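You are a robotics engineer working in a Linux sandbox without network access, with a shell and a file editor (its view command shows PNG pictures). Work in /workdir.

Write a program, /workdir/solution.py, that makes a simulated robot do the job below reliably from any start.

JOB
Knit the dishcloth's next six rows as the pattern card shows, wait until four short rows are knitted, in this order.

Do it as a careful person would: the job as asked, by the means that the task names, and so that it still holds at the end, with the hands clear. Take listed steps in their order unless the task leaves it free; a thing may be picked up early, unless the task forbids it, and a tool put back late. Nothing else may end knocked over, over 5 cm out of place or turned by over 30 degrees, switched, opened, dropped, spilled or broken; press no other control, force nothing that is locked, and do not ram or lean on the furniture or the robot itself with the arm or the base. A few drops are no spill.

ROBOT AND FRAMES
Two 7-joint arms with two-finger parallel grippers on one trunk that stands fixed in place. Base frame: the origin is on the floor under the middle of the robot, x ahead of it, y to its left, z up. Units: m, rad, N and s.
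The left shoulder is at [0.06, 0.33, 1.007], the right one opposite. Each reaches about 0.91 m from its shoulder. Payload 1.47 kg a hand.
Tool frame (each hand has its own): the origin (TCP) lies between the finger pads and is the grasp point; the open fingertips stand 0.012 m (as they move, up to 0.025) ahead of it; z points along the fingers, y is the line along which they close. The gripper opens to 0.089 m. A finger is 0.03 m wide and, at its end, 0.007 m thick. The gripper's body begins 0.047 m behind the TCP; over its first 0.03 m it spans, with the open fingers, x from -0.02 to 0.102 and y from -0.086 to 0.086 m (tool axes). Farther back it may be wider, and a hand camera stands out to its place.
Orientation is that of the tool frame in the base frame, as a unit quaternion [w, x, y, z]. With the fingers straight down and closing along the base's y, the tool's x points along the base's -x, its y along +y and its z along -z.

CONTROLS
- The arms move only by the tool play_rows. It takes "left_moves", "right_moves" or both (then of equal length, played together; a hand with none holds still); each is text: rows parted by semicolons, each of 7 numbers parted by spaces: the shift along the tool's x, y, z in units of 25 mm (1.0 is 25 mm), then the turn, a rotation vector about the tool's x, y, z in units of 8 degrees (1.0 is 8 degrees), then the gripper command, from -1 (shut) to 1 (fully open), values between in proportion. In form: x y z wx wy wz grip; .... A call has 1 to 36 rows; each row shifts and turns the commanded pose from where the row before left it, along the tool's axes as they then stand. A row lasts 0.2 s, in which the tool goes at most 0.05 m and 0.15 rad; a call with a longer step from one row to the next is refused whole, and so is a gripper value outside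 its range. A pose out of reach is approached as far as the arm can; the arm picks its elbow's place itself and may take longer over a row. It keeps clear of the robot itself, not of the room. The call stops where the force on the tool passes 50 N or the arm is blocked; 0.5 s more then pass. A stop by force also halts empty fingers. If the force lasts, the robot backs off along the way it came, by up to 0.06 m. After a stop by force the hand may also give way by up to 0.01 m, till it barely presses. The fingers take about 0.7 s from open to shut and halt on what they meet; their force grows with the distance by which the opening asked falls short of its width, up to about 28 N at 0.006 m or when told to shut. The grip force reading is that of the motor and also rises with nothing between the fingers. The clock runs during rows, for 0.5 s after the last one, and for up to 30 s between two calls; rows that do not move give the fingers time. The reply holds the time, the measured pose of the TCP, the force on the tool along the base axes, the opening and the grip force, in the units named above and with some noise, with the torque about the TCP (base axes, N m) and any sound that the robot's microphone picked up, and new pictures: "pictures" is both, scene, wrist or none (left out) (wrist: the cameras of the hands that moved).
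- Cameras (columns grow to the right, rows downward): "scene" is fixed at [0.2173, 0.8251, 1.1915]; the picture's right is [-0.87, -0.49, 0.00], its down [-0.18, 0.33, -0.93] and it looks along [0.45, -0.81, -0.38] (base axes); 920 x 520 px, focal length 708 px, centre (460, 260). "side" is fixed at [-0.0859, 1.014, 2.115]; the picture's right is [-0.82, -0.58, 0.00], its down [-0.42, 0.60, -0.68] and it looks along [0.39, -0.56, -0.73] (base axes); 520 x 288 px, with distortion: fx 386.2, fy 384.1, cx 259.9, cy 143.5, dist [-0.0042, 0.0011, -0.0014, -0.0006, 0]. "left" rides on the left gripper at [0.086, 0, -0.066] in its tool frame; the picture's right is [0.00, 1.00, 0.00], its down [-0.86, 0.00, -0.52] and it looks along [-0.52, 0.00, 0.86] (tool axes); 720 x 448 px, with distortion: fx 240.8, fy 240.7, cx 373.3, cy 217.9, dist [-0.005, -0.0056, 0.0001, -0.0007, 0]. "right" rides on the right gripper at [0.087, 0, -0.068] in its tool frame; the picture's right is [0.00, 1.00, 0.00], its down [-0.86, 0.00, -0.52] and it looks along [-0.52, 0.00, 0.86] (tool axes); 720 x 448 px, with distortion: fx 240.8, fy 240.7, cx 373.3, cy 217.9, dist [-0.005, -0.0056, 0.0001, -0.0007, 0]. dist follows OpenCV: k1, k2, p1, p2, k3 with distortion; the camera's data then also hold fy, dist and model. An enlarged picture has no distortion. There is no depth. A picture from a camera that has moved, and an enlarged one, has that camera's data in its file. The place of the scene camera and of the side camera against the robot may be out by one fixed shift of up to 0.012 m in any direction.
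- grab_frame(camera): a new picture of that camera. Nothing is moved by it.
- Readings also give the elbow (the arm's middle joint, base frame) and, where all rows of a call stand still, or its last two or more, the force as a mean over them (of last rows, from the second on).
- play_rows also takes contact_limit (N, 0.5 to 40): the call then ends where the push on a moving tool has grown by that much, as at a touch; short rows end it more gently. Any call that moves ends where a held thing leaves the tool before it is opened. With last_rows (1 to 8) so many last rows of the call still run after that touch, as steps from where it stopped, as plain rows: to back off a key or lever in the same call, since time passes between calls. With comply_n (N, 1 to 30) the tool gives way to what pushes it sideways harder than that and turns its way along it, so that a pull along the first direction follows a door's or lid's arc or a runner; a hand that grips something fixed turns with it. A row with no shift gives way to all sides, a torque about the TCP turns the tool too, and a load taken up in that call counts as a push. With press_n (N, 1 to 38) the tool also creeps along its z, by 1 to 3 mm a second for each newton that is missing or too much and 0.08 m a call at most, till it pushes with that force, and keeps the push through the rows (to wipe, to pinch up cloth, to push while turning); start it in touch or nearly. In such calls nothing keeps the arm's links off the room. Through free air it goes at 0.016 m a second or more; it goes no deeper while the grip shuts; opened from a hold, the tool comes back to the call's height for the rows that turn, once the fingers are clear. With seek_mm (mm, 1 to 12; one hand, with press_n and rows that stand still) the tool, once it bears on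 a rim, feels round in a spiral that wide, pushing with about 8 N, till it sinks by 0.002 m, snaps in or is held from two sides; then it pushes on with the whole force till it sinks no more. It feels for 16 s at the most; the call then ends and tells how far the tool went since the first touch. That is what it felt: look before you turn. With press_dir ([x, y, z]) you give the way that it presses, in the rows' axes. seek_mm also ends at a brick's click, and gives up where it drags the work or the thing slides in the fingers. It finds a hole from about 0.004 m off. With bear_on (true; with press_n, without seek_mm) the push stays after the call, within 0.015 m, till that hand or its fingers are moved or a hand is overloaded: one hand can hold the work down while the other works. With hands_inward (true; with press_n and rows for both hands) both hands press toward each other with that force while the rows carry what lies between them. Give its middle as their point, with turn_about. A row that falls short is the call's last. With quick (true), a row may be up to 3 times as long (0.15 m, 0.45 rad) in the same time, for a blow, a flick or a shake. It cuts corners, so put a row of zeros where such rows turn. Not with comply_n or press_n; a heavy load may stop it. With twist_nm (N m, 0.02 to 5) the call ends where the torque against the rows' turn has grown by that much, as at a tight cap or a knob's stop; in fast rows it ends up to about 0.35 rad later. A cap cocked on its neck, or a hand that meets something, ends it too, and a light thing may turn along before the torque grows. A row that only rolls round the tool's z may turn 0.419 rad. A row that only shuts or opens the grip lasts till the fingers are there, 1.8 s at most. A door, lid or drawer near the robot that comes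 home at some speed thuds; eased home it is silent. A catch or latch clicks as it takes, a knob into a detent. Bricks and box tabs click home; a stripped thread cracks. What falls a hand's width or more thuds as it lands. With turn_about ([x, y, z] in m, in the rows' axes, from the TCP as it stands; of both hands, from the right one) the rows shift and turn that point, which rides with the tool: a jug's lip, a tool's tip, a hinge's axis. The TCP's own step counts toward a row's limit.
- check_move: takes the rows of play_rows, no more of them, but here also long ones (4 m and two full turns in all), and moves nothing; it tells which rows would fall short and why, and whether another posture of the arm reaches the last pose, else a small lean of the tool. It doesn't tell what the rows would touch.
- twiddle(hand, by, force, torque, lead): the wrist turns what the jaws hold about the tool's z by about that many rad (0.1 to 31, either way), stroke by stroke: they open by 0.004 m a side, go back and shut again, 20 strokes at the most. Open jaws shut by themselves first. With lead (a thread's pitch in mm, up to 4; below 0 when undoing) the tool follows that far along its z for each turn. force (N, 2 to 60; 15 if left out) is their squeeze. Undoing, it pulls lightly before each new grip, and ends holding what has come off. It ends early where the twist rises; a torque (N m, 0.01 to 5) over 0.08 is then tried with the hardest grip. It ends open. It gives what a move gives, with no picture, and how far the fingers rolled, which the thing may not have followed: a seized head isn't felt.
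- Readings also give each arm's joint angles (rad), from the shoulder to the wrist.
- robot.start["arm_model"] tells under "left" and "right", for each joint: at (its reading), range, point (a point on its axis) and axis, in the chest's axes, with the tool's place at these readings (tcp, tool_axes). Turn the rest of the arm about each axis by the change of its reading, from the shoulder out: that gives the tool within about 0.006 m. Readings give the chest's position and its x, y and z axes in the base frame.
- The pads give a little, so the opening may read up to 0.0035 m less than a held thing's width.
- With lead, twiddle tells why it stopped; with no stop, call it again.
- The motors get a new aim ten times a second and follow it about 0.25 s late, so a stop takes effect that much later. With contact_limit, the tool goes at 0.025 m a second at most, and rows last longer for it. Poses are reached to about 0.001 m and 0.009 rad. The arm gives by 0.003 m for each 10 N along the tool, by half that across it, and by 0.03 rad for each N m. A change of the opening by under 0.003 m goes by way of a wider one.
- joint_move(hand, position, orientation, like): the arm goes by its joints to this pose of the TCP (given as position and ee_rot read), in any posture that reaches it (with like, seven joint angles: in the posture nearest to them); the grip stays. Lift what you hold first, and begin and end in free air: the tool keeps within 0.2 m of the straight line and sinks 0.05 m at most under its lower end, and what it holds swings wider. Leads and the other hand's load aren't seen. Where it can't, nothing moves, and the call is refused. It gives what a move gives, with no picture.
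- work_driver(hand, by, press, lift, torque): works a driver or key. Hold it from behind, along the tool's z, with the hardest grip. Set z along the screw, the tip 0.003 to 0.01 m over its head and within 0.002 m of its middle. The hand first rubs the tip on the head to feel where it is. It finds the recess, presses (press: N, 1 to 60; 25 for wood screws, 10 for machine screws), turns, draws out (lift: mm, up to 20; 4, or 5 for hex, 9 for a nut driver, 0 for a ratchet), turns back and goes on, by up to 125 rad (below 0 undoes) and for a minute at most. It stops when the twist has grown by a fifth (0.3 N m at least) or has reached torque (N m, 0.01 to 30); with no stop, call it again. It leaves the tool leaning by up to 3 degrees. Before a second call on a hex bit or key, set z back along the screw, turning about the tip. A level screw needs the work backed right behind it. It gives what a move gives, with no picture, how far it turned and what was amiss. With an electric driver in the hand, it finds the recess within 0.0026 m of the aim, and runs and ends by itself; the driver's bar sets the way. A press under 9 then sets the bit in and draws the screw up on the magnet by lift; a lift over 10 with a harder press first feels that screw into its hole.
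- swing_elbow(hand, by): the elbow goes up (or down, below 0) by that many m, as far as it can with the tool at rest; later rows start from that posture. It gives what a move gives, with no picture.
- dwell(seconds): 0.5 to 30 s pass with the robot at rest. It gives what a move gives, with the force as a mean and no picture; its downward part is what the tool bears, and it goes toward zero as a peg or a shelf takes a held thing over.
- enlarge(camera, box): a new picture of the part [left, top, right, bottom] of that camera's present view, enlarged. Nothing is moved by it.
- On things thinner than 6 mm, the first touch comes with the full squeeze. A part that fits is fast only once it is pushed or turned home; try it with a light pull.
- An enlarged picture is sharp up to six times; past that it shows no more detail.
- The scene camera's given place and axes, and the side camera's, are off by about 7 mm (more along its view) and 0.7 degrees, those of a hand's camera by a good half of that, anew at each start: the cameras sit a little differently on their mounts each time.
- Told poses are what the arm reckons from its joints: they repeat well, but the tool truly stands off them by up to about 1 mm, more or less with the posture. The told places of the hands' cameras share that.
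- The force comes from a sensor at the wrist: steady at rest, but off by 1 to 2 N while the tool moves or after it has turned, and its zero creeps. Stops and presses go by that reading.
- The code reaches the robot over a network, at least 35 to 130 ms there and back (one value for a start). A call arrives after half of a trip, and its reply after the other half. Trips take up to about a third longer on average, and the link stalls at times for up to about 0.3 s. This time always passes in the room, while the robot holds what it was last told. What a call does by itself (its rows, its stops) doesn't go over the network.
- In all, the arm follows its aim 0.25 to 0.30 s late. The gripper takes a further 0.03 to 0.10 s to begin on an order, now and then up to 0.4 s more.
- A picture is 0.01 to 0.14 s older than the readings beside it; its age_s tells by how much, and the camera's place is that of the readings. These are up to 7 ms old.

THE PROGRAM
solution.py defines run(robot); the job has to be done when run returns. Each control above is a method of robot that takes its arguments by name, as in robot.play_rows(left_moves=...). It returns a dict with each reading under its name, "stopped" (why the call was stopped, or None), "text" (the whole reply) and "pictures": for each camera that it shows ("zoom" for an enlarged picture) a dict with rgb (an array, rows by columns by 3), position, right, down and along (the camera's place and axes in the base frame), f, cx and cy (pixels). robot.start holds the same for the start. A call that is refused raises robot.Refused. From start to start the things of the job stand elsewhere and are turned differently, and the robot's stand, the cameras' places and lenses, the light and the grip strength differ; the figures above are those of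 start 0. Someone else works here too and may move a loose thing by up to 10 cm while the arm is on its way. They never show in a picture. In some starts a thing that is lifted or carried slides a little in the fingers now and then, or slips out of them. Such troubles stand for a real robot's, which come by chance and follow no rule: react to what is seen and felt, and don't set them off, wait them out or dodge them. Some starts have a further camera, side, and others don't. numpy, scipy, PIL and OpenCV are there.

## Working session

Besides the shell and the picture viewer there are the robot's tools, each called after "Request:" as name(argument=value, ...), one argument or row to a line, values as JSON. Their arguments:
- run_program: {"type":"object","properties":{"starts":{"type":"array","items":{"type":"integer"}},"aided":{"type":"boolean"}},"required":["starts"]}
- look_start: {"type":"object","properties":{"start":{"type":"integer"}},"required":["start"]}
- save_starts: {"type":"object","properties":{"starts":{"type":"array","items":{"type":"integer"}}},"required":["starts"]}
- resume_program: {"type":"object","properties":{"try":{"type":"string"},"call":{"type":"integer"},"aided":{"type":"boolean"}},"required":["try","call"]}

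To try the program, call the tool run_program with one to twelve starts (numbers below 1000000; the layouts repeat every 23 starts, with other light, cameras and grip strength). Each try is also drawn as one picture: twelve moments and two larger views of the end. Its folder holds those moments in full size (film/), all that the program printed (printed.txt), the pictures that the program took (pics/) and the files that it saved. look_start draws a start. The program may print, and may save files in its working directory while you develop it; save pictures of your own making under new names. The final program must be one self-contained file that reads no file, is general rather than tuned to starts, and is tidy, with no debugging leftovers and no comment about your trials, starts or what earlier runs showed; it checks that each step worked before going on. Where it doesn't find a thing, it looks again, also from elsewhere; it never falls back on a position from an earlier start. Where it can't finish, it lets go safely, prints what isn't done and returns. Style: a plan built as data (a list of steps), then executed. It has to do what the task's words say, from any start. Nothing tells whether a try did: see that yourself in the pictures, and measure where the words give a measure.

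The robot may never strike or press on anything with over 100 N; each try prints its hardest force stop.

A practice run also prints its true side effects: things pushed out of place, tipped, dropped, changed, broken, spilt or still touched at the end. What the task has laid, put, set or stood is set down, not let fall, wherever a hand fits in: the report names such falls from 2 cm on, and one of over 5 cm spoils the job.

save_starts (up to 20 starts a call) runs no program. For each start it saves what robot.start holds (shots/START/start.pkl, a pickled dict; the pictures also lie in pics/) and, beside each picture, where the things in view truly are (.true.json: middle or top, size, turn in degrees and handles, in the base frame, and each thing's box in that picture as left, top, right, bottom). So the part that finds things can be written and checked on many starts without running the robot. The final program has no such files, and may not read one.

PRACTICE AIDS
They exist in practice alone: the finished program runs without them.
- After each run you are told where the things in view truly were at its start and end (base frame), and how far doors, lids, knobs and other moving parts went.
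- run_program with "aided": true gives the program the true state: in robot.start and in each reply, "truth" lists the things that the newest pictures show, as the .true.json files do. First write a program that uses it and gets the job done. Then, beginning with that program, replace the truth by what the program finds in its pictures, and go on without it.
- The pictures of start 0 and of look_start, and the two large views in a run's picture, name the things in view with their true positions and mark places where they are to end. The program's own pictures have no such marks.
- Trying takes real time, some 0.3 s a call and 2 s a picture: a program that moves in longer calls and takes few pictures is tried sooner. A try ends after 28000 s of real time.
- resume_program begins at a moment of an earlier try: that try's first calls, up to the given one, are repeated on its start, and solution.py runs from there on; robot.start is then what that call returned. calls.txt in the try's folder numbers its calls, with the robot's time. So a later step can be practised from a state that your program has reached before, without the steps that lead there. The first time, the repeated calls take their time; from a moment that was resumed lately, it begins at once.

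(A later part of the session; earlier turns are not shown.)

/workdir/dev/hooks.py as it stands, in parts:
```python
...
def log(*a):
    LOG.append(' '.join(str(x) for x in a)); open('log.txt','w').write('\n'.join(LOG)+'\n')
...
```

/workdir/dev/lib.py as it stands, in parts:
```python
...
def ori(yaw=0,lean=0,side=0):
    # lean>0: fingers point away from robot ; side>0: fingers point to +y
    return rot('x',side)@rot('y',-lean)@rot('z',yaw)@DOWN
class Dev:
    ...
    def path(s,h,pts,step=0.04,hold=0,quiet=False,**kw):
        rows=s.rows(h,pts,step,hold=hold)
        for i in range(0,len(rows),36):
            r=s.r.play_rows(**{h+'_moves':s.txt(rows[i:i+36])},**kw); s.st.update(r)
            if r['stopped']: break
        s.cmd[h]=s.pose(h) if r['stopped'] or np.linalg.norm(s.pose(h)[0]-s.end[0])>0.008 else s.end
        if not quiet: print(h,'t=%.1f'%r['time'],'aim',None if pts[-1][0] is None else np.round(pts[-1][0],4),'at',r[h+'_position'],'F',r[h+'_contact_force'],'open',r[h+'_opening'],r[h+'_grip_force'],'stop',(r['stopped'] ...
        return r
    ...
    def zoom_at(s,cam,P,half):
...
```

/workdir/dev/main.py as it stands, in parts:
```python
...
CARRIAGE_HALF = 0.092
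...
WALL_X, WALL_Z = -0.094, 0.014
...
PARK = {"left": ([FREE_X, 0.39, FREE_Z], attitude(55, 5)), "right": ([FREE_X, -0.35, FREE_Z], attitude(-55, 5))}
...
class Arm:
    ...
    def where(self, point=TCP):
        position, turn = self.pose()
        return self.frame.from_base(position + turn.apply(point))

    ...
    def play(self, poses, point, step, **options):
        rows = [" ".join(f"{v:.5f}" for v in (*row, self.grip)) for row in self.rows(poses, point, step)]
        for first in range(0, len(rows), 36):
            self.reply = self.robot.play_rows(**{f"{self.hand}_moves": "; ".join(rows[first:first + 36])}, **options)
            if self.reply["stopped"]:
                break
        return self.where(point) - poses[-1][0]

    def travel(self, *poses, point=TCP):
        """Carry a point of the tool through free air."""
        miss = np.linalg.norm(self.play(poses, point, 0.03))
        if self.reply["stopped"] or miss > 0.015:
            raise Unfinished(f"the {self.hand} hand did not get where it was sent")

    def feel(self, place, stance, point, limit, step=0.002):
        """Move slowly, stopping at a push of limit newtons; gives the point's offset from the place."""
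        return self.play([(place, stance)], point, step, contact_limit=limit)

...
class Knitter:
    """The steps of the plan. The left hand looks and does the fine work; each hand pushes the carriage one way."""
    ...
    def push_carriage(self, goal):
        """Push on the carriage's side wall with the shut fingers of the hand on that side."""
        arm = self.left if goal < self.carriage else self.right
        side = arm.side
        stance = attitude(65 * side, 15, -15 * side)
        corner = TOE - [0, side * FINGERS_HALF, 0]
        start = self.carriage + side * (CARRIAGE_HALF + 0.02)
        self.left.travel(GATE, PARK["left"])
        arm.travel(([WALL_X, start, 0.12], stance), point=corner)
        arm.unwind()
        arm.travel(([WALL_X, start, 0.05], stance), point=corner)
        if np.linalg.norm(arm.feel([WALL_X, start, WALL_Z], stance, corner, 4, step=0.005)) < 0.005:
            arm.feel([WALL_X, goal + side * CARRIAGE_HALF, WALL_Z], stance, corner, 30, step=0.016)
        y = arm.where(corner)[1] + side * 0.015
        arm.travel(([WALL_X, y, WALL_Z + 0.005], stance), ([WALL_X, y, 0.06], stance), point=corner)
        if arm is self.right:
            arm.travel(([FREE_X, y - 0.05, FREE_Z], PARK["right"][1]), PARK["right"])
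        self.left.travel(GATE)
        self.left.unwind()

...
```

View /workdir/pics/a.png

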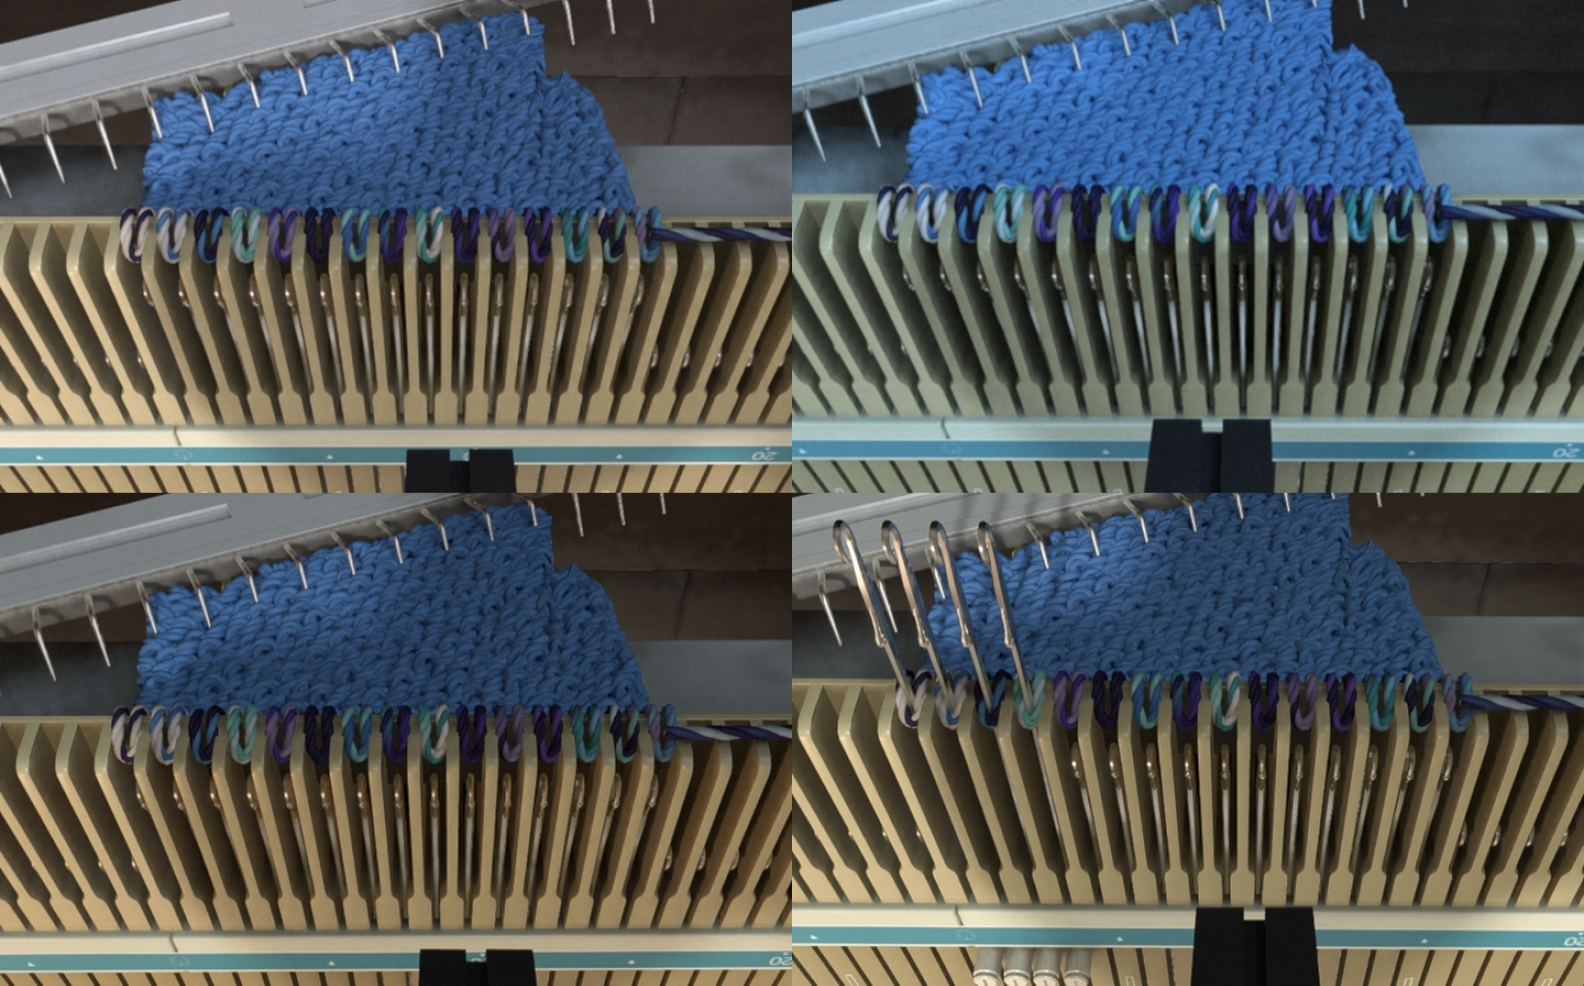

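```bash
cd /workdir && python - <<'EOF'
s=open('dev/main.py').read()
old=s[s.index("        if np.linalg.norm(arm.feel([WALL_X, start, WALL_Z]"):s.index("        y = arm.where(corner)[1] + side * 0.015")]
new='''        beside = np.linalg.norm(arm.feel([WALL_X, start, WALL_Z], stance, corner, 4, step=0.005)) < 0.005
        if beside:
            arm.feel([WALL_X, start - side * 0.03, WALL_Z], stance, corner, 15, step=0.005)
        if beside and not arm.reply["stopped"]:
            arm.play([([WALL_X, goal + side * CARRIAGE_HALF, WALL_Z], stance)], corner, step=0.02)
'''
s=s.replace(old,new)
s=s.replace('''"""Push on the carriage's side wall with the shut fingers of the hand on that side."""''','''"""Set shut fingers to the carriage's side wall, feel that it runs freely, and push it in one even stroke."""''')
open('dev/main.py','w').write(s)
h=open('dev/hooks.py').read()
h+='''
_clear=Knitter.clear_hands
def clear(s):
    _clear(s)
    M=s.bed.origin*[1,1,0]+[0.0025,0,0]; ORG[:]=M
    d=Dev(s.robot); d.st.update(s.right.reply)
    d.path('right',[(M+[-0.215,-0.2,0.92],ori(0,30),-1),(M+[-0.175,-0.09,0.76],ori(30,50),-1)],hold=2,quiet=True)
    r=d.zoom_at('right',M+[-0.066,0.006,0.698],0.05); T={t['name']:t for t in r.get('truth') or []}
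    if 'yarn clip' in T: log('CLIP',(T['yarn clip']['centre']-M)*1000,T['yarn clip'].get('yaw'),T['yarn clip'].get('tilt'),T.get('orange clip jaw',{}).get('now'))
    s.right.reply=d.path('right',[(M+[-0.215,-0.2,0.92],ori(0,30),-1)],hold=2,quiet=True)
    s.right.travel(PARK['right'])
Knitter.clear_hands=clear
ORG=np.zeros(3)
'''
open('dev/hooks2.py','w').write(h)
EOF
cat dev/main.py dev/lib.py dev/hooks2.py > solution.py; python -c "import ast;ast.parse(open('/workdir/solution.py').read())"; awk 'length>120' dev/main.py
```

```text
(no output)
```

Request:
run_program(
  starts=[138,93,140,141,142,143,144,145,100,147,148,139],
  aided=true,
)

```text
start 138: the program ran to its end; ended at 300 s after 153 calls; force stops 0; side effects: none; picture: runs/030_start138/film.png
truly, at the start (base frame, m): knitting machine middle [0.675, -0.05, 0.736], turned -90.0 degrees; stitch dial middle [0.651, 0.226, 0.834], turned to 120.0 degrees (shut 0.0, open 240.0); carriage middle [0.644, 0.226, 0.813], slid to -0.276 (shut -0.44, open 0.44); carriage handle middle [0.687, 0.226, 0.861], turned to 0.0 degrees (shut 0.0, open 80.0); twenty-seventh right needle middle [0.706, -0.222, 0.795], slid to 0.0 (shut 0.0, open 0.07); twenty-eighth right needle middle [0.706, -0.229, 0.795], slid to 0.0 (shut 0.0, open 0.07); twenty-sixth right needle middle [0.706, -0.216, 0.795], slid to 0.0 (shut 0.0, open 0.07); twenty-ninth right needle middle [0.706, -0.235, 0.795], slid to 0.0 (shut 0.0, open 0.07); twenty-fifth right needle middle [0.706, -0.209, 0.795], slid to 0.0 (shut 0.0, open 0.07); thirtieth right needle middle [0.706, -0.242, 0.795], slid to 0.0 (shut 0.0, open 0.07); twenty-fourth right needle middle [0.706, -0.203, 0.795], slid to 0.0 (shut 0.0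, open 0.07); thirty-first right needle middle [0.706, -0.248, 0.795], slid to 0.0 (shut 0.0, open 0.07); twenty-third right needle middle [0.706, -0.196, 0.795], slid to 0.0 (shut 0.0, open 0.07); thirty-second right needle middle [0.706, -0.255, 0.795], slid to 0.0 (shut 0.0, open 0.07); twenty-second right needle middle [0.706, -0.19, 0.795], slid to 0.0 (shut 0.0, open 0.07); thirty-third right needle middle [0.706, -0.261, 0.795], slid to 0.0 (shut 0.0, open 0.07)
truly, at the end (base frame, m): knitting machine middle [0.675, -0.05, 0.736], turned -90.0 degrees; stitch dial middle [0.651, 0.228, 0.834], turned to 120.0 degrees (shut 0.0, open 240.0); carriage middle [0.644, 0.228, 0.813], slid to -0.2783 (shut -0.44, open 0.44); carriage handle middle [0.687, 0.228, 0.861], turned to 0.0 degrees (shut 0.0, open 80.0); left hold lever middle [0.687, 0.307, 0.805], slid to 0.0 (shut 0.0, open 0.013); left slip lever middle [0.713, 0.327, 0.816], slid to 0.0 (shut 0.0, open 0.013); sixty-first left needle middle [0.706, 0.343, 0.795], slid to 0.0 (shut 0.0, open 0.07); sixty-second left needle middle [0.706, 0.35, 0.795], slid to 0.0 (shut 0.0, open 0.07); sixty-third left needle middle [0.706, 0.356, 0.795], slid to 0.0 (shut 0.0, open 0.07); sixty-fourth left needle middle [0.706, 0.363, 0.795], slid to 0.0 (shut 0.0, open 0.07); sixty-fifth left needle middle [0.706, 0.369, 0.795], slid to 0.0 (shut 0.0, open 0.07); sixty-sixth left needle middle [0.706, 0.376, 0.795], slid to 0.0 (shut 0.0, open 0.07); fifty-fourth right needle middle [0.705, -0.398, 0.795], slid to 0.0 (shut 0.0, open 0.07); fifty-fifth right needle middle [0.705, -0.404, 0.795], slid to 0.0 (shut 0.0, open 0.07); fifty-third right needle middle [0.705, -0.391, 0.795], slid to 0.0 (shut 0.0, open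 0.07); fifty-sixth right needle middle [0.705, -0.411, 0.795], slid to 0.0 (shut 0.0, open 0.07)
truly, parts that move: stitch dial turns from 0 (shut) to 240 (open) degrees: 120 at the start, 120 to 120 on the way, 120 at the end; carriage slides from -440 (shut) to 440 (open) mm: -276 at the start, -278.3 to 229.2 on the way, -278.3 at the end; carriage handle turns from 0 (shut) to 80 (open) degrees: 0 at the start, 0 to 0 on the way, 0 at the end; twenty-seventh right needle slides from 0 (shut) to 70 (open) mm: 0 at the start, 0 to 0 on the way, 0 at the end; twenty-eighth right needle slides from 0 (shut) to 70 (open) mm: 0 at the start, 0 to 0 on the way, 0 at the end; twenty-sixth right needle slides from 0 (shut) to 70 (open) mm: 0 at the start, 0 to 0 on the way, 0 at the end; twenty-ninth right needle slides from 0 (shut) to 70 (open) mm: 0 at the start, 0 to 0 on the way, 0 at the end; twenty-fifth right needle slides from 0 (shut) to 70 (open) mm: 0 at the start, 0 to 0 on the way, 0 at the end
Rows 30 to 35 are knitted.

start 93: the program ran to its end; ended at 303 s after 154 calls; force stops 0; side effects: none; picture: runs/030_start93/film.png
truly, at the start (base frame, m): knitting machine middle [0.575, 0.0, 0.736], turned -90.0 degrees; twenty-sixth right needle middle [0.606, -0.166, 0.795], slid to 0.0 (shut 0.0, open 0.07); twenty-fifth right needle middle [0.606, -0.159, 0.795], slid to 0.0 (shut 0.0, open 0.07); twenty-seventh right needle middle [0.606, -0.172, 0.795], slid to 0.0 (shut 0.0, open 0.07); twenty-fourth right needle middle [0.606, -0.153, 0.795], slid to 0.0 (shut 0.0, open 0.07); twenty-eighth right needle middle [0.606, -0.179, 0.795], slid to 0.0 (shut 0.0, open 0.07); twenty-third right needle middle [0.606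, -0.146, 0.795], slid to 0.0 (shut 0.0, open 0.07); twenty-ninth right needle middle [0.606, -0.185, 0.795], slid to 0.0 (shut 0.0, open 0.07); twenty-second right needle middle [0.606, -0.14, 0.795], slid to 0.0 (shut 0.0, open 0.07); thirtieth right needle middle [0.606, -0.192, 0.795], slid to 0.0 (shut 0.0, open 0.07); twenty-first right needle middle [0.606, -0.133, 0.795], slid to 0.0 (shut 0.0, open 0.07); thirty-first right needle middle [0.606, -0.198, 0.795], slid to 0.0 (shut 0.0, open 0.07); twentieth right needle middle [0.606, -0.127, 0.795], slid to 0.0 (shut 0.0, open 0.07); thirty-second right needle middle [0.606, -0.205, 0.795], slid to 0.0 (shut 0.0, open 0.07); nineteenth right needle middle [0.606, -0.12, 0.795], slid to 0.0 (shut 0.0, open 0.07); thirty-third right needle middle [0.606, -0.211, 0.795], slid to 0.0 (shut 0.0, open 0.07)
truly, at the end (base frame, m): knitting machine middle [0.575, 0.0, 0.736], turned -90.0 degrees; stitch dial middle [0.551, 0.277, 0.834], turned to 120.0 degrees (shut 0.0, open 240.0); carriage middle [0.544, 0.277, 0.813], slid to -0.277 (shut -0.44, open 0.44); carriage handle middle [0.587, 0.277, 0.861], turned to 0.0 degrees (shut 0.0, open 80.0); left hold lever middle [0.587, 0.355, 0.805], slid to 0.0 (shut 0.0, open 0.013); left slip lever middle [0.613, 0.375, 0.816], slid to 0.0 (shut 0.0, open 0.013); sixty-first left needle middle [0.606, 0.393, 0.795], slid to 0.0 (shut 0.0, open 0.07); sixtieth left needle middle [0.606, 0.387, 0.795], slid to 0.0 (shut 0.0, open 0.07); sixty-second left needle middle [0.606, 0.4, 0.795], slid to 0.0 (shut 0.0, open 0.07); fifty-ninth left needle middle [0.606, 0.38, 0.795], slid to 0.0 (shut 0.0, open 0.07); sixty-third left needle middle [0.606, 0.406, 0.795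], slid to 0.0 (shut 0.0, open 0.07); fifty-eighth left needle middle [0.606, 0.374, 0.795], slid to 0.0 (shut 0.0, open 0.07); fifty-fourth right needle middle [0.605, -0.348, 0.795], slid to 0.0 (shut 0.0, open 0.07); fifty-fifth right needle middle [0.605, -0.354, 0.795], slid to 0.0 (shut 0.0, open 0.07); fifty-third right needle middle [0.605, -0.341, 0.795], slid to 0.0 (shut 0.0, open 0.07); fifty-sixth right needle middle [0.605, -0.361, 0.795], slid to 0.0 (shut 0.0, open 0.07)
truly, parts that move: twenty-sixth right needle slides from 0 (shut) to 70 (open) mm: 0 at the start, 0 to 0 on the way, 0 at the end; twenty-fifth right needle slides from 0 (shut) to 70 (open) mm: 0 at the start, 0 to 0 on the way, 0 at the end; twenty-seventh right needle slides from 0 (shut) to 70 (open) mm: 0 at the start, 0 to 0 on the way, 0 at the end; twenty-fourth right needle slides from 0 (shut) to 70 (open) mm: 0 at the start, 0 to 0 on the way, 0 at the end; twenty-eighth right needle slides from 0 (shut) to 70 (open) mm: 0 at the start, 0 to 0 on the way, 0 at the end; twenty-third right needle slides from 0 (shut) to 70 (open) mm: 0 at the start, 0 to 0 on the way, 0 at the end; twenty-ninth right needle slides from 0 (shut) to 70 (open) mm: 0 at the start, 0 to 0 on the way, 0 at the end; twenty-second right needle slides from 0 (shut) to 70 (open) mm: 0 at the start, 0 to 0 on the way, 0 at the end
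Rows 30 to 35 are knitted.

start 140: the program ran to its end; ended at 313 s after 153 calls; force stops 0; side effects: none; picture: runs/030_start140/film.png
truly, at the start (base frame, m): knitting machine middle [0.625, 0.1, 0.736], turned -90.0 degrees; carriage handle middle [0.637, 0.376, 0.861], turned to 0.0 degrees (shut 0.0, open 80.0); stitch dial middle [0.601, 0.376, 0.834], turned to 120.0 degrees (shut 0.0, open 240.0); carriage middle [0.594, 0.376, 0.813], slid to -0.276 (shut -0.44, open 0.44); right hold lever middle [0.637, 0.297, 0.805], slid to 0.0 (shut 0.0, open 0.013); right slip lever middle [0.663, 0.277, 0.816], slid to 0.0 (shut 0.0, open 0.013); twenty-seventh left needle middle [0.656, 0.272, 0.795], slid to 0.0 (shut 0.0, open 0.07); left hold lever middle [0.637, 0.454, 0.805], slid to 0.0 (shut 0.0, open 0.013); twenty-fourth left needle middle [0.656, 0.253, 0.795], slid to 0.0 (shut 0.0, open 0.07); twenty-third left needle middle [0.656, 0.246, 0.795], slid to 0.0 (shut 0.0, open 0.07); twenty-second left needle middle [0.656, 0.24, 0.795], slid to 0.0 (shut 0.0, open 0.07); twenty-first left needle middle [0.656, 0.233, 0.795], slid to 0.0 (shut 0.0, open 0.07); left slip lever middle [0.663, 0.474, 0.816], slid to 0.0 (shut 0.0, open 0.013); twentieth left needle middle [0.656, 0.227, 0.795], slid to 0.0 (shut 0.0, open 0.07); fourteenth left needle middle [0.586, 0.188, 0.795], slid to 0.0695 (shut 0.0, open 0.07); nineteenth left needle middle [0.656, 0.22, 0.795], slid to 0.0 (shut 0.0, open 0.07)
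truly, at the end (base frame, m): knitting machine middle [0.625, 0.1, 0.736], turned -90.0 degrees; stitch dial middle [0.601, 0.378, 0.834], turned to 120.0 degrees (shut 0.0, open 240.0); carriage middle [0.594, 0.378, 0.813], slid to -0.2783 (shut -0.44, open 0.44); carriage handle middle [0.637, 0.378, 0.861], turned to 0.0 degrees (shut 0.0, open 80.0); left hold lever middle [0.637, 0.457, 0.805], slid to 0.0 (shut 0.0, open 0.013); fifty-fourth right needle middle [0.656, -0.248, 0.795], slid to 0.0 (shut 0.0, open 0.07); fifty-fifth right needle middle [0.656, -0.254, 0.795], slid to 0.0 (shut 0.0, open 0.07); fifty-third right needle middle [0.656, -0.241, 0.795], slid to 0.0 (shut 0.0, open 0.07); fifty-sixth right needle middle [0.656, -0.261, 0.795], slid to 0.0 (shut 0.0, open 0.07); fifty-second right needle middle [0.656, -0.235, 0.795], slid to 0.0 (shut 0.0, open 0.07); fifty-seventh right needle middle [0.656, -0.267, 0.795], slid to 0.0 (shut 0.0, open 0.07); fifty-first right needle middle [0.656, -0.228, 0.795], slid to 0.0 (shut 0.0, open 0.07); fifty-eighth right needle middle [0.656, -0.274, 0.795], slid to 0.0 (shut 0.0, open 0.07); fiftieth right needle middle [0.656, -0.222, 0.795], slid to 0.0 (shut 0.0, open 0.07); fifty-ninth right needle middle [0.656, -0.28, 0.795], slid to 0.0 (shut 0.0, open 0.07); forty-ninth right needle middle [0.656, -0.215, 0.795], slid to 0.0 (shut 0.0, open 0.07)
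truly, parts that move: carriage handle turns from 0 (shut) to 80 (open) degrees: 0 at the start, 0 to 0 on the way, 0 at the end; stitch dial turns from 0 (shut) to 240 (open) degrees: 120 at the start, 120 to 120 on the way, 120 at the end; carriage slides from -440 (shut) to 440 (open) mm: -276 at the start, -278.9 to 227.7 on the way, -278.3 at the end; right hold lever slides from 0 (shut) to 13 (open) mm: 0 at the start, 0 to 13 on the way, -0 at the end; right slip lever slides from 0 (shut) to 13 (open) mm: 0 at the start, 0 to 0 on the way, 0 at the end; twenty-seventh left needle slides from 0 (shut) to 70 (open) mm: 0 at the start, 0 to 0 on the way, 0 at the end; left hold lever slides from 0 (shut) to 13 (open) mm: 0 at the start, 0 to 0 on the way, 0 at the end; twenty-fourth left needle slides from 0 (shut) to 70 (open) mm: 0 at the start, 0 to 0 on the way, 0 at the end
Rows 30 to 35 are knitted.

start 141: the program ran to its end; ended at 306 s after 153 calls; force stops 0; side effects: none; picture: runs/030_start141/film.png
truly, at the start (base frame, m): knitting machine middle [0.625, -0.05, 0.736], turned -90.0 degrees; stitch dial middle [0.601, 0.226, 0.834], turned to 120.0 degrees (shut 0.0, open 240.0); carriage handle middle [0.637, 0.226, 0.861], turned to 0.0 degrees (shut 0.0, open 80.0); carriage middle [0.594, 0.226, 0.813], slid to -0.276 (shut -0.44, open 0.44); fourteenth left needle middle [0.586, 0.038, 0.795], slid to 0.0695 (shut 0.0, open 0.07); right hold lever middle [0.637, 0.147, 0.805], slid to 0.0 (shut 0.0, open 0.013); thirteenth left needle middle [0.586, 0.031, 0.795], slid to 0.0695 (shut 0.0, open 0.07); twelfth left needle middle [0.586, 0.025, 0.795], slid to 0.0695 (shut 0.0, open 0.07); eleventh left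 needle middle [0.586, 0.018, 0.795], slid to 0.0695 (shut 0.0, open 0.07); tenth left needle middle [0.586, 0.012, 0.795], slid to 0.0695 (shut 0.0, open 0.07); right slip lever middle [0.663, 0.127, 0.816], slid to 0.0 (shut 0.0, open 0.013); ninth left needle middle [0.586, 0.005, 0.795], slid to 0.0695 (shut 0.0, open 0.07); eighth left needle middle [0.586, -0.001, 0.795], slid to 0.0695 (shut 0.0, open 0.07); seventh left needle middle [0.586, -0.008, 0.795], slid to 0.0695 (shut 0.0, open 0.07); twenty-eighth left needle middle [0.656, 0.129, 0.795], slid to 0.0 (shut 0.0, open 0.07); twenty-seventh left needle middle [0.656, 0.122, 0.795], slid to 0.0 (shut 0.0, open 0.07)
truly, at the end (base frame, m): knitting machine middle [0.625, -0.05, 0.736], turned -90.0 degrees; stitch dial middle [0.601, 0.226, 0.834], turned to 120.0 degrees (shut 0.0, open 240.0); carriage middle [0.594, 0.226, 0.813], slid to -0.2762 (shut -0.44, open 0.44); carriage handle middle [0.637, 0.226, 0.861], turned to 0.0 degrees (shut 0.0, open 80.0); left hold lever middle [0.637, 0.305, 0.805], slid to 0.0 (shut 0.0, open 0.013); left slip lever middle [0.663, 0.325, 0.816], slid to 0.0 (shut 0.0, open 0.013); fifty-fourth right needle middle [0.655, -0.398, 0.795], slid to 0.0 (shut 0.0, open 0.07); fifty-fifth right needle middle [0.655, -0.404, 0.795], slid to 0.0 (shut 0.0, open 0.07); fifty-third right needle middle [0.655, -0.391, 0.795], slid to 0.0 (shut 0.0, open 0.07); fifty-sixth right needle middle [0.655, -0.411, 0.795], slid to 0.0 (shut 0.0, open 0.07); fifty-second right needle middle [0.655, -0.385, 0.795], slid to 0.0 (shut 0.0, open 0.07); fifty-seventh right needle middle [0.655, -0.417, 0.795], slid to 0.0 (shut 0.0, open 0.07); fifty-first right needle middle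 [0.655, -0.378, 0.795], slid to 0.0 (shut 0.0, open 0.07); fifty-eighth right needle middle [0.655, -0.424, 0.795], slid to 0.0 (shut 0.0, open 0.07); fiftieth right needle middle [0.655, -0.372, 0.795], slid to 0.0 (shut 0.0, open 0.07); fifty-ninth right needle middle [0.655, -0.43, 0.795], slid to 0.0 (shut 0.0, open 0.07)
truly, parts that move: stitch dial turns from 0 (shut) to 240 (open) degrees: 120 at the start, 120 to 120 on the way, 120 at the end; carriage handle turns from 0 (shut) to 80 (open) degrees: 0 at the start, 0 to 0 on the way, 0 at the end; carriage slides from -440 (shut) to 440 (open) mm: -276 at the start, -278.4 to 229.8 on the way, -276.2 at the end; fourteenth left needle slides from 0 (shut) to 70 (open) mm: 69.5 at the start, 22.3 to 69.5 on the way, 22.3 at the end; right hold lever slides from 0 (shut) to 13 (open) mm: 0 at the start, 0 to 13 on the way, -0 at the end; thirteenth left needle slides from 0 (shut) to 70 (open) mm: 69.5 at the start, 22.3 to 69.5 on the way, 22.3 at the end; twelfth left needle slides from 0 (shut) to 70 (open) mm: 69.5 at the start, 22.2 to 69.5 on the way, 22.3 at the end; eleventh left needle slides from 0 (shut) to 70 (open) mm: 69.5 at the start, 22.3 to 69.5 on the way, 22.4 at the end
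Rows 30 to 35 are knitted.

start 142: the program ran to its end; ended at 314 s after 154 calls; force stops 0; side effects: none; picture: runs/030_start142/film.png
truly, at the start (base frame, m): knitting machine middle [0.575, -0.1, 0.736], turned -90.0 degrees; stitch dial middle [0.551, 0.176, 0.834], turned to 120.0 degrees (shut 0.0, open 240.0); carriage handle middle [0.587, 0.176, 0.861], turned to 0.0 degrees (shut 0.0, open 80.0); carriage middle [0.544, 0.176, 0.813], slid to -0.276 (shut -0.44, open 0.44); right hold lever middle [0.587, 0.097, 0.805], slid to 0.0 (shut 0.0, open 0.013); fourteenth left needle middle [0.536, -0.012, 0.795], slid to 0.0695 (shut 0.0, open 0.07); thirteenth left needle middle [0.536, -0.019, 0.795], slid to 0.0695 (shut 0.0, open 0.07); twelfth left needle middle [0.536, -0.025, 0.795], slid to 0.0695 (shut 0.0, open 0.07); right slip lever middle [0.613, 0.077, 0.816], slid to 0.0 (shut 0.0, open 0.013); eleventh left needle middle [0.536, -0.032, 0.795], slid to 0.0695 (shut 0.0, open 0.07); tenth left needle middle [0.536, -0.038, 0.795], slid to 0.0695 (shut 0.0, open 0.07); ninth left needle middle [0.536, -0.045, 0.795], slid to 0.0695 (shut 0.0, open 0.07); eighth left needle middle [0.536, -0.051, 0.795], slid to 0.0695 (shut 0.0, open 0.07); seventh left needle middle [0.536, -0.058, 0.795], slid to 0.0695 (shut 0.0, open 0.07); twenty-sixth right needle middle [0.606, -0.266, 0.795], slid to 0.0 (shut 0.0, open 0.07); twenty-fourth right needle middle [0.606, -0.253, 0.795], slid to 0.0 (shut 0.0, open 0.07)
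truly, at the end (base frame, m): knitting machine middle [0.575, -0.1, 0.736], turned -90.0 degrees; stitch dial middle [0.551, 0.176, 0.834], turned to 120.0 degrees (shut 0.0, open 240.0); carriage middle [0.544, 0.176, 0.813], slid to -0.2765 (shut -0.44, open 0.44); carriage handle middle [0.587, 0.176, 0.861], turned to 0.0 degrees (shut 0.0, open 80.0); left hold lever middle [0.587, 0.255, 0.805], slid to 0.0 (shut 0.0, open 0.013); left slip lever middle [0.613, 0.275, 0.816], slid to 0.0 (shut 0.0, open 0.013); sixty-first left needle middle [0.606, 0.293, 0.795], slid to 0.0 (shut 0.0, open 0.07); sixtieth left needle middle [0.606, 0.287, 0.795], slid to 0.0 (shut 0.0, open 0.07); sixty-second left needle middle [0.606, 0.3, 0.795], slid to 0.0 (shut 0.0, open 0.07); fifty-ninth left needle middle [0.606, 0.28, 0.795], slid to 0.0 (shut 0.0, open 0.07); sixty-third left needle middle [0.606, 0.306, 0.795], slid to 0.0 (shut 0.0, open 0.07); sixty-fourth left needle middle [0.606, 0.313, 0.795], slid to 0.0 (shut 0.0, open 0.07); fifty-seventh left needle middle [0.606, 0.267, 0.795], slid to 0.0 (shut 0.0, open 0.07); sixty-fifth left needle middle [0.606, 0.319, 0.795], slid to 0.0 (shut 0.0, open 0.07); fifty-fourth right needle middle [0.605, -0.448, 0.795], slid to 0.0 (shut 0.0, open 0.07); fifty-fifth right needle middle [0.605, -0.454, 0.795], slid to 0.0 (shut 0.0, open 0.07)
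truly, parts that move: stitch dial turns from 0 (shut) to 240 (open) degrees: 120 at the start, 120 to 120 on the way, 120 at the end; carriage handle turns from 0 (shut) to 80 (open) degrees: 0 at the start, 0 to 0 on the way, 0 at the end; carriage slides from -440 (shut) to 440 (open) mm: -276 at the start, -276.5 to 228.2 on the way, -276.5 at the end; right hold lever slides from 0 (shut) to 13 (open) mm: 0 at the start, 0 to 13 on the way, -0 at the end; fourteenth left needle slides from 0 (shut) to 70 (open) mm: 69.5 at the start, 22.3 to 69.5 on the way, 22.3 at the end; thirteenth left needle slides from 0 (shut) to 70 (open) mm: 69.5 at the start, 22.3 to 69.5 on the way, 22.4 at the end; twelfth left needle slides from 0 (shut) to 70 (open) mm: 69.5 at the start, 22.3 to 69.5 on the way, 22.3 at the end; right slip lever slides from 0 (shut) to 13 (open) mm: 0 at the start, 0 to 0 on the way, 0 at the end
Rows 30 to 35 are knitted.

start 143: the program ran to its end; ended at 303 s after 154 calls; force stops 0; side effects: none; picture: runs/030_start143/film.png
truly, at the start (base frame, m): knitting machine middle [0.575, 0.05, 0.736], turned -90.0 degrees; carriage handle middle [0.587, 0.326, 0.861], turned to 0.0 degrees (shut 0.0, open 80.0); stitch dial middle [0.551, 0.326, 0.834], turned to 120.0 degrees (shut 0.0, open 240.0); carriage middle [0.544, 0.326, 0.813], slid to -0.276 (shut -0.44, open 0.44); yarn tension dial middle [0.678, 0.122, 1.187], turned to 90.0 degrees (shut 0.0, open 180.0); right hold lever middle [0.587, 0.247, 0.805], slid to 0.0 (shut 0.0, open 0.013); fourteenth left needle middle [0.536, 0.138, 0.795], slid to 0.0695 (shut 0.0, open 0.07); thirteenth left needle middle [0.536, 0.131, 0.795], slid to 0.0695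 (shut 0.0, open 0.07); twelfth left needle middle [0.536, 0.125, 0.795], slid to 0.0695 (shut 0.0, open 0.07); eleventh left needle middle [0.536, 0.118, 0.795], slid to 0.0695 (shut 0.0, open 0.07); right slip lever middle [0.613, 0.227, 0.816], slid to 0.0 (shut 0.0, open 0.013); tenth left needle middle [0.536, 0.112, 0.795], slid to 0.0695 (shut 0.0, open 0.07); ninth left needle middle [0.536, 0.105, 0.795], slid to 0.0695 (shut 0.0, open 0.07); eighth left needle middle [0.536, 0.099, 0.795], slid to 0.0695 (shut 0.0, open 0.07); seventh left needle middle [0.536, 0.092, 0.795], slid to 0.0695 (shut 0.0, open 0.07); twenty-eighth right needle middle [0.606, -0.129, 0.795], slid to 0.0 (shut 0.0, open 0.07)
truly, at the end (base frame, m): knitting machine middle [0.575, 0.05, 0.736], turned -90.0 degrees; stitch dial middle [0.551, 0.325, 0.834], turned to 120.0 degrees (shut 0.0, open 240.0); carriage middle [0.544, 0.325, 0.813], slid to -0.2755 (shut -0.44, open 0.44); carriage handle middle [0.587, 0.325, 0.861], turned to 0.0 degrees (shut 0.0, open 80.0); left hold lever middle [0.587, 0.404, 0.805], slid to 0.0 (shut 0.0, open 0.013); left slip lever middle [0.613, 0.424, 0.816], slid to 0.0 (shut 0.0, open 0.013); fifty-fourth right needle middle [0.605, -0.298, 0.795], slid to 0.0 (shut 0.0, open 0.07); fifty-fifth right needle middle [0.605, -0.304, 0.795], slid to 0.0 (shut 0.0, open 0.07); fifty-third right needle middle [0.605, -0.291, 0.795], slid to 0.0 (shut 0.0, open 0.07); fifty-sixth right needle middle [0.605, -0.311, 0.795], slid to 0.0 (shut 0.0, open 0.07); fifty-second right needle middle [0.606, -0.285, 0.795], slid to 0.0 (shut 0.0, open 0.07); fifty-seventh right needle middle [0.605, -0.317, 0.795], slid to 0.0 (shut 0.0, open 0.07);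 fifty-first right needle middle [0.606, -0.278, 0.795], slid to 0.0 (shut 0.0, open 0.07); fifty-eighth right needle middle [0.605, -0.324, 0.795], slid to 0.0 (shut 0.0, open 0.07); fiftieth right needle middle [0.606, -0.272, 0.795], slid to 0.0 (shut 0.0, open 0.07); fifty-ninth right needle middle [0.605, -0.33, 0.795], slid to 0.0 (shut 0.0, open 0.07)
truly, parts that move: carriage handle turns from 0 (shut) to 80 (open) degrees: 0 at the start, 0 to 0 on the way, 0 at the end; stitch dial turns from 0 (shut) to 240 (open) degrees: 120 at the start, 120 to 120 on the way, 120 at the end; carriage slides from -440 (shut) to 440 (open) mm: -276 at the start, -276.8 to 230.2 on the way, -275.5 at the end; yarn tension dial turns from 0 (shut) to 180 (open) degrees: 90 at the start, 90 to 90 on the way, 90 at the end; right hold lever slides from 0 (shut) to 13 (open) mm: 0 at the start, 0 to 13 on the way, -0 at the end; fourteenth left needle slides from 0 (shut) to 70 (open) mm: 69.5 at the start, 22.3 to 69.5 on the way, 22.4 at the end; thirteenth left needle slides from 0 (shut) to 70 (open) mm: 69.5 at the start, 22.2 to 69.5 on the way, 22.4 at the end; twelfth left needle slides from 0 (shut) to 70 (open) mm: 69.5 at the start, 22.3 to 69.5 on the way, 22.3 at the end
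Rows 30 to 35 are knitted.

start 144: the program ran to its end; ended at 306 s after 154 calls; force stops 0; side effects: none; picture: runs/030_start144/film.png
truly, at the start (base frame, m): knitting machine middle [0.625, -0.05, 0.736], turned -90.0 degrees; carriage handle middle [0.637, 0.226, 0.861], turned to 0.0 degrees (shut 0.0, open 80.0); stitch dial middle [0.601, 0.226, 0.834], turned to 120.0 degrees (shut 0.0, open 240.0); fourteenth left needle middle [0.586, 0.038, 0.795], slid to 0.0695 (shut 0.0, open 0.07); thirteenth left needle middle [0.586, 0.031, 0.795], slid to 0.0695 (shut 0.0, open 0.07); carriage middle [0.594, 0.226, 0.813], slid to -0.276 (shut -0.44, open 0.44); twelfth left needle middle [0.586, 0.025, 0.795], slid to 0.0695 (shut 0.0, open 0.07); eleventh left needle middle [0.586, 0.018, 0.795], slid to 0.0695 (shut 0.0, open 0.07); right hold lever middle [0.637, 0.147, 0.805], slid to 0.0 (shut 0.0, open 0.013); tenth left needle middle [0.586, 0.012, 0.795], slid to 0.0695 (shut 0.0, open 0.07); ninth left needle middle [0.586, 0.005, 0.795], slid to 0.0695 (shut 0.0, open 0.07); right slip lever middle [0.663, 0.127, 0.816], slid to 0.0 (shut 0.0, open 0.013); eighth left needle middle [0.586, -0.001, 0.795], slid to 0.0695 (shut 0.0, open 0.07); seventh left needle middle [0.586, -0.008, 0.795], slid to 0.0695 (shut 0.0, open 0.07); sixth left needle middle [0.586, -0.014, 0.795], slid to 0.0695 (shut 0.0, open 0.07); fifteenth left needle middle [0.633, 0.044, 0.795], slid to 0.0225 (shut 0.0, open 0.07)
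truly, at the end (base frame, m): knitting machine middle [0.625, -0.05, 0.736], turned -90.0 degrees; stitch dial middle [0.601, 0.227, 0.834], turned to 120.0 degrees (shut 0.0, open 240.0); carriage middle [0.594, 0.227, 0.813], slid to -0.2768 (shut -0.44, open 0.44); carriage handle middle [0.637, 0.227, 0.861], turned to 0.0 degrees (shut 0.0, open 80.0); left hold lever middle [0.637, 0.305, 0.805], slid to 0.0 (shut 0.0, open 0.013); left slip lever middle [0.663, 0.325, 0.816], slid to 0.0 (shut 0.0, open 0.013); sixty-first left needle middle [0.656, 0.343, 0.795], slid to 0.0 (shut 0.0, open 0.07); sixtieth left needle middle [0.656, 0.337, 0.795], slid to 0.0 (shut 0.0, open 0.07); sixty-second left needle middle [0.656, 0.35, 0.795], slid to 0.0 (shut 0.0, open 0.07); fifty-ninth left needle middle [0.656, 0.33, 0.795], slid to 0.0 (shut 0.0, open 0.07); sixty-third left needle middle [0.656, 0.356, 0.795], slid to 0.0 (shut 0.0, open 0.07); fifty-eighth left needle middle [0.656, 0.324, 0.795], slid to 0.0 (shut 0.0, open 0.07); fifty-fourth right needle middle [0.655, -0.398, 0.795], slid to 0.0 (shut 0.0, open 0.07); fifty-fifth right needle middle [0.655, -0.404, 0.795], slid to 0.0 (shut 0.0, open 0.07); fifty-third right needle middle [0.655, -0.391, 0.795], slid to 0.0 (shut 0.0, open 0.07); fifty-sixth right needle middle [0.655, -0.411, 0.795], slid to 0.0 (shut 0.0, open 0.07)
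truly, parts that move: carriage handle turns from 0 (shut) to 80 (open) degrees: 0 at the start, 0 to 0 on the way, 0 at the end; stitch dial turns from 0 (shut) to 240 (open) degrees: 120 at the start, 120 to 120 on the way, 120 at the end; fourteenth left needle slides from 0 (shut) to 70 (open) mm: 69.5 at the start, 22.3 to 69.5 on the way, 22.3 at the end; thirteenth left needle slides from 0 (shut) to 70 (open) mm: 69.5 at the start, 22.3 to 69.5 on the way, 22.3 at the end; carriage slides from -440 (shut) to 440 (open) mm: -276 at the start, -278.7 to 230.7 on the way, -276.8 at the end; twelfth left needle slides from 0 (shut) to 70 (open) mm: 69.5 at the start, 22.2 to 69.5 on the way, 22.4 at the end; eleventh left needle slides from 0 (shut) to 70 (open) mm: 69.5 at the start, 22.3 to 69.5 on the way, 22.4 at the end; right hold lever slides from 0 (shut) to 13 (open) mm: 0 at the start, 0 to 13 on the way, -0 at the end
Rows 30 to 35 are knitted.

start 145: the program ran to its end; ended at 308 s after 153 calls; force stops 0; side effects: comb clip on the floor; picture: runs/030_start145/film.png
truly, at the start (base frame, m): knitting machine middle [0.625, 0.05, 0.736], turned -90.0 degrees; stitch dial middle [0.601, 0.326, 0.834], turned to 120.0 degrees (shut 0.0, open 240.0); carriage handle middle [0.637, 0.326, 0.861], turned to 0.0 degrees (shut 0.0, open 80.0); carriage middle [0.594, 0.326, 0.813], slid to -0.276 (shut -0.44, open 0.44); right hold lever middle [0.637, 0.247, 0.805], slid to 0.0 (shut 0.0, open 0.013); fourteenth left needle middle [0.586, 0.138, 0.795], slid to 0.0695 (shut 0.0, open 0.07); right slip lever middle [0.663, 0.227, 0.816], slid to 0.0 (shut 0.0, open 0.013); thirteenth left needle middle [0.586, 0.131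, 0.795], slid to 0.0695 (shut 0.0, open 0.07); twelfth left needle middle [0.586, 0.125, 0.795], slid to 0.0695 (shut 0.0, open 0.07); eleventh left needle middle [0.586, 0.118, 0.795], slid to 0.0695 (shut 0.0, open 0.07); twenty-sixth left needle middle [0.656, 0.216, 0.795], slid to 0.0 (shut 0.0, open 0.07); tenth left needle middle [0.586, 0.112, 0.795], slid to 0.0695 (shut 0.0, open 0.07); twenty-fourth left needle middle [0.656, 0.203, 0.795], slid to 0.0 (shut 0.0, open 0.07); ninth left needle middle [0.586, 0.105, 0.795], slid to 0.0695 (shut 0.0, open 0.07); twenty-second left needle middle [0.656, 0.19, 0.795], slid to 0.0 (shut 0.0, open 0.07); eighth left needle middle [0.586, 0.099, 0.795], slid to 0.0695 (shut 0.0, open 0.07)
truly, at the end (base frame, m): knitting machine middle [0.625, 0.05, 0.736], turned -90.0 degrees; stitch dial middle [0.601, 0.324, 0.834], turned to 120.0 degrees (shut 0.0, open 240.0); carriage middle [0.594, 0.324, 0.813], slid to -0.2746 (shut -0.44, open 0.44); carriage handle middle [0.637, 0.324, 0.861], turned to 0.0 degrees (shut 0.0, open 80.0); left hold lever middle [0.637, 0.403, 0.805], slid to 0.0 (shut 0.0, open 0.013); fifty-fourth right needle middle [0.655, -0.298, 0.795], slid to 0.0 (shut 0.0, open 0.07); fifty-fifth right needle middle [0.655, -0.304, 0.795], slid to 0.0 (shut 0.0, open 0.07); fifty-third right needle middle [0.655, -0.291, 0.795], slid to 0.0 (shut 0.0, open 0.07); fifty-sixth right needle middle [0.655, -0.311, 0.795], slid to 0.0 (shut 0.0, open 0.07); fifty-second right needle middle [0.656, -0.285, 0.795], slid to 0.0 (shut 0.0, open 0.07); fifty-seventh right needle middle [0.655, -0.317, 0.795], slid to 0.0 (shut 0.0, open 0.07); fifty-first right needle middle [0.656, -0.278, 0.795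], slid to 0.0 (shut 0.0, open 0.07); fifty-eighth right needle middle [0.655, -0.324, 0.795], slid to 0.0 (shut 0.0, open 0.07); fiftieth right needle middle [0.656, -0.272, 0.795], slid to 0.0 (shut 0.0, open 0.07); fifty-ninth right needle middle [0.655, -0.33, 0.795], slid to 0.0 (shut 0.0, open 0.07); forty-ninth right needle middle [0.656, -0.265, 0.795], slid to 0.0 (shut 0.0, open 0.07)
truly, parts that move: stitch dial turns from 0 (shut) to 240 (open) degrees: 120 at the start, 120 to 120 on the way, 120 at the end; carriage handle turns from 0 (shut) to 80 (open) degrees: 0 at the start, 0 to 0 on the way, 0 at the end; carriage slides from -440 (shut) to 440 (open) mm: -276 at the start, -276.2 to 229.2 on the way, -274.6 at the end; right hold lever slides from 0 (shut) to 13 (open) mm: 0 at the start, 0 to 13 on the way, -0 at the end; fourteenth left needle slides from 0 (shut) to 70 (open) mm: 69.5 at the start, 22.3 to 69.5 on the way, 22.3 at the end; right slip lever slides from 0 (shut) to 13 (open) mm: 0 at the start, 0 to 0 on the way, 0 at the end; thirteenth left needle slides from 0 (shut) to 70 (open) mm: 69.5 at the start, 22.3 to 69.5 on the way, 22.3 at the end; twelfth left needle slides from 0 (shut) to 70 (open) mm: 69.5 at the start, 22.2 to 69.5 on the way, 22.4 at the end
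Rows 30 to 35 are knitted.

start 100: the program ran to its end; ended at 301 s after 153 calls; force stops 0; side effects: none; picture: runs/030_start100/film.png
truly, at the start (base frame, m): knitting machine middle [0.675, -0.05, 0.736], turned -90.0 degrees; stitch dial middle [0.651, 0.226, 0.834], turned to 120.0 degrees (shut 0.0, open 240.0); carriage middle [0.644, 0.226, 0.813], slid to -0.276 (shut -0.44, open 0.44); carriage handle middle [0.687, 0.226, 0.861], turned to 0.0 degrees (shut 0.0, open 80.0); fourteenth left needle middle [0.636, 0.038, 0.795], slid to 0.0695 (shut 0.0, open 0.07); thirteenth left needle middle [0.636, 0.031, 0.795], slid to 0.0695 (shut 0.0, open 0.07); twelfth left needle middle [0.636, 0.025, 0.795], slid to 0.0695 (shut 0.0, open 0.07); eleventh left needle middle [0.636, 0.018, 0.795], slid to 0.0695 (shut 0.0, open 0.07); tenth left needle middle [0.636, 0.012, 0.795], slid to 0.0695 (shut 0.0, open 0.07); ninth left needle middle [0.636, 0.005, 0.795], slid to 0.0695 (shut 0.0, open 0.07); right hold lever middle [0.687, 0.147, 0.805], slid to 0.0 (shut 0.0, open 0.013); eighth left needle middle [0.636, -0.001, 0.795], slid to 0.0695 (shut 0.0, open 0.07); seventh left needle middle [0.636, -0.008, 0.795], slid to 0.0695 (shut 0.0, open 0.07); sixth left needle middle [0.636, -0.014, 0.795], slid to 0.0695 (shut 0.0, open 0.07); fifth left needle middle [0.636, -0.021, 0.795], slid to 0.0695 (shut 0.0, open 0.07); knitting middle [0.607, -0.002, 0.756], its own corners [[0.608, 0.028, 0.717], [0.607, -0.053, 0.745], [0.608, -0.05, 0.781], [0.608, 0.046, 0.781]], 18% lying open
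truly, at the end (base frame, m): knitting machine middle [0.675, -0.05, 0.736], turned -90.0 degrees; stitch dial middle [0.651, 0.227, 0.834], turned to 120.0 degrees (shut 0.0, open 240.0); carriage middle [0.644, 0.227, 0.813], slid to -0.2775 (shut -0.44, open 0.44); carriage handle middle [0.687, 0.227, 0.861], turned to 0.0 degrees (shut 0.0, open 80.0); left hold lever middle [0.687, 0.306, 0.805], slid to 0.0 (shut 0.0, open 0.013); fifty-fourth right needle middle [0.705, -0.398, 0.795], slid to 0.0 (shut 0.0, open 0.07); fifty-fifth right needle middle [0.705, -0.404, 0.795], slid to 0.0 (shut 0.0, open 0.07); fifty-third right needle middle [0.705, -0.391, 0.795], slid to 0.0 (shut 0.0, open 0.07); fifty-sixth right needle middle [0.705, -0.411, 0.795], slid to 0.0 (shut 0.0, open 0.07); fifty-second right needle middle [0.705, -0.385, 0.795], slid to 0.0 (shut 0.0, open 0.07); fifty-seventh right needle middle [0.705, -0.417, 0.795], slid to 0.0 (shut 0.0, open 0.07); fifty-first right needle middle [0.705, -0.378, 0.795], slid to 0.0 (shut 0.0, open 0.07); fifty-eighth right needle middle [0.705, -0.424, 0.795], slid to 0.0 (shut 0.0, open 0.07); fiftieth right needle middle [0.705, -0.372, 0.795], slid to 0.0 (shut 0.0, open 0.07); fifty-ninth right needle middle [0.705, -0.43, 0.795], slid to 0.0 (shut 0.0, open 0.07); forty-ninth right needle middle [0.705, -0.365, 0.795], slid to 0.0 (shut 0.0, open 0.07)
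truly, parts that move: stitch dial turns from 0 (shut) to 240 (open) degrees: 120 at the start, 120 to 120 on the way, 120 at the end; carriage slides from -440 (shut) to 440 (open) mm: -276 at the start, -278.9 to 228.8 on the way, -277.5 at the end; carriage handle turns from 0 (shut) to 80 (open) degrees: 0 at the start, 0 to 0 on the way, 0 at the end; fourteenth left needle slides from 0 (shut) to 70 (open) mm: 69.5 at the start, 22.3 to 69.5 on the way, 22.3 at the end; thirteenth left needle slides from 0 (shut) to 70 (open) mm: 69.5 at the start, 22.3 to 69.5 on the way, 22.4 at the end; twelfth left needle slides from 0 (shut) to 70 (open) mm: 69.5 at the start, 22.3 to 69.5 on the way, 22.4 at the end; eleventh left needle slides from 0 (shut) to 70 (open) mm: 69.5 at the start, 22.3 to 69.5 on the way, 22.4 at the end; tenth left needle slides from 0 (shut) to 70 (open) mm: 69.5 at the start, 22.2 to 69.5 on the way, 22.3 at the end
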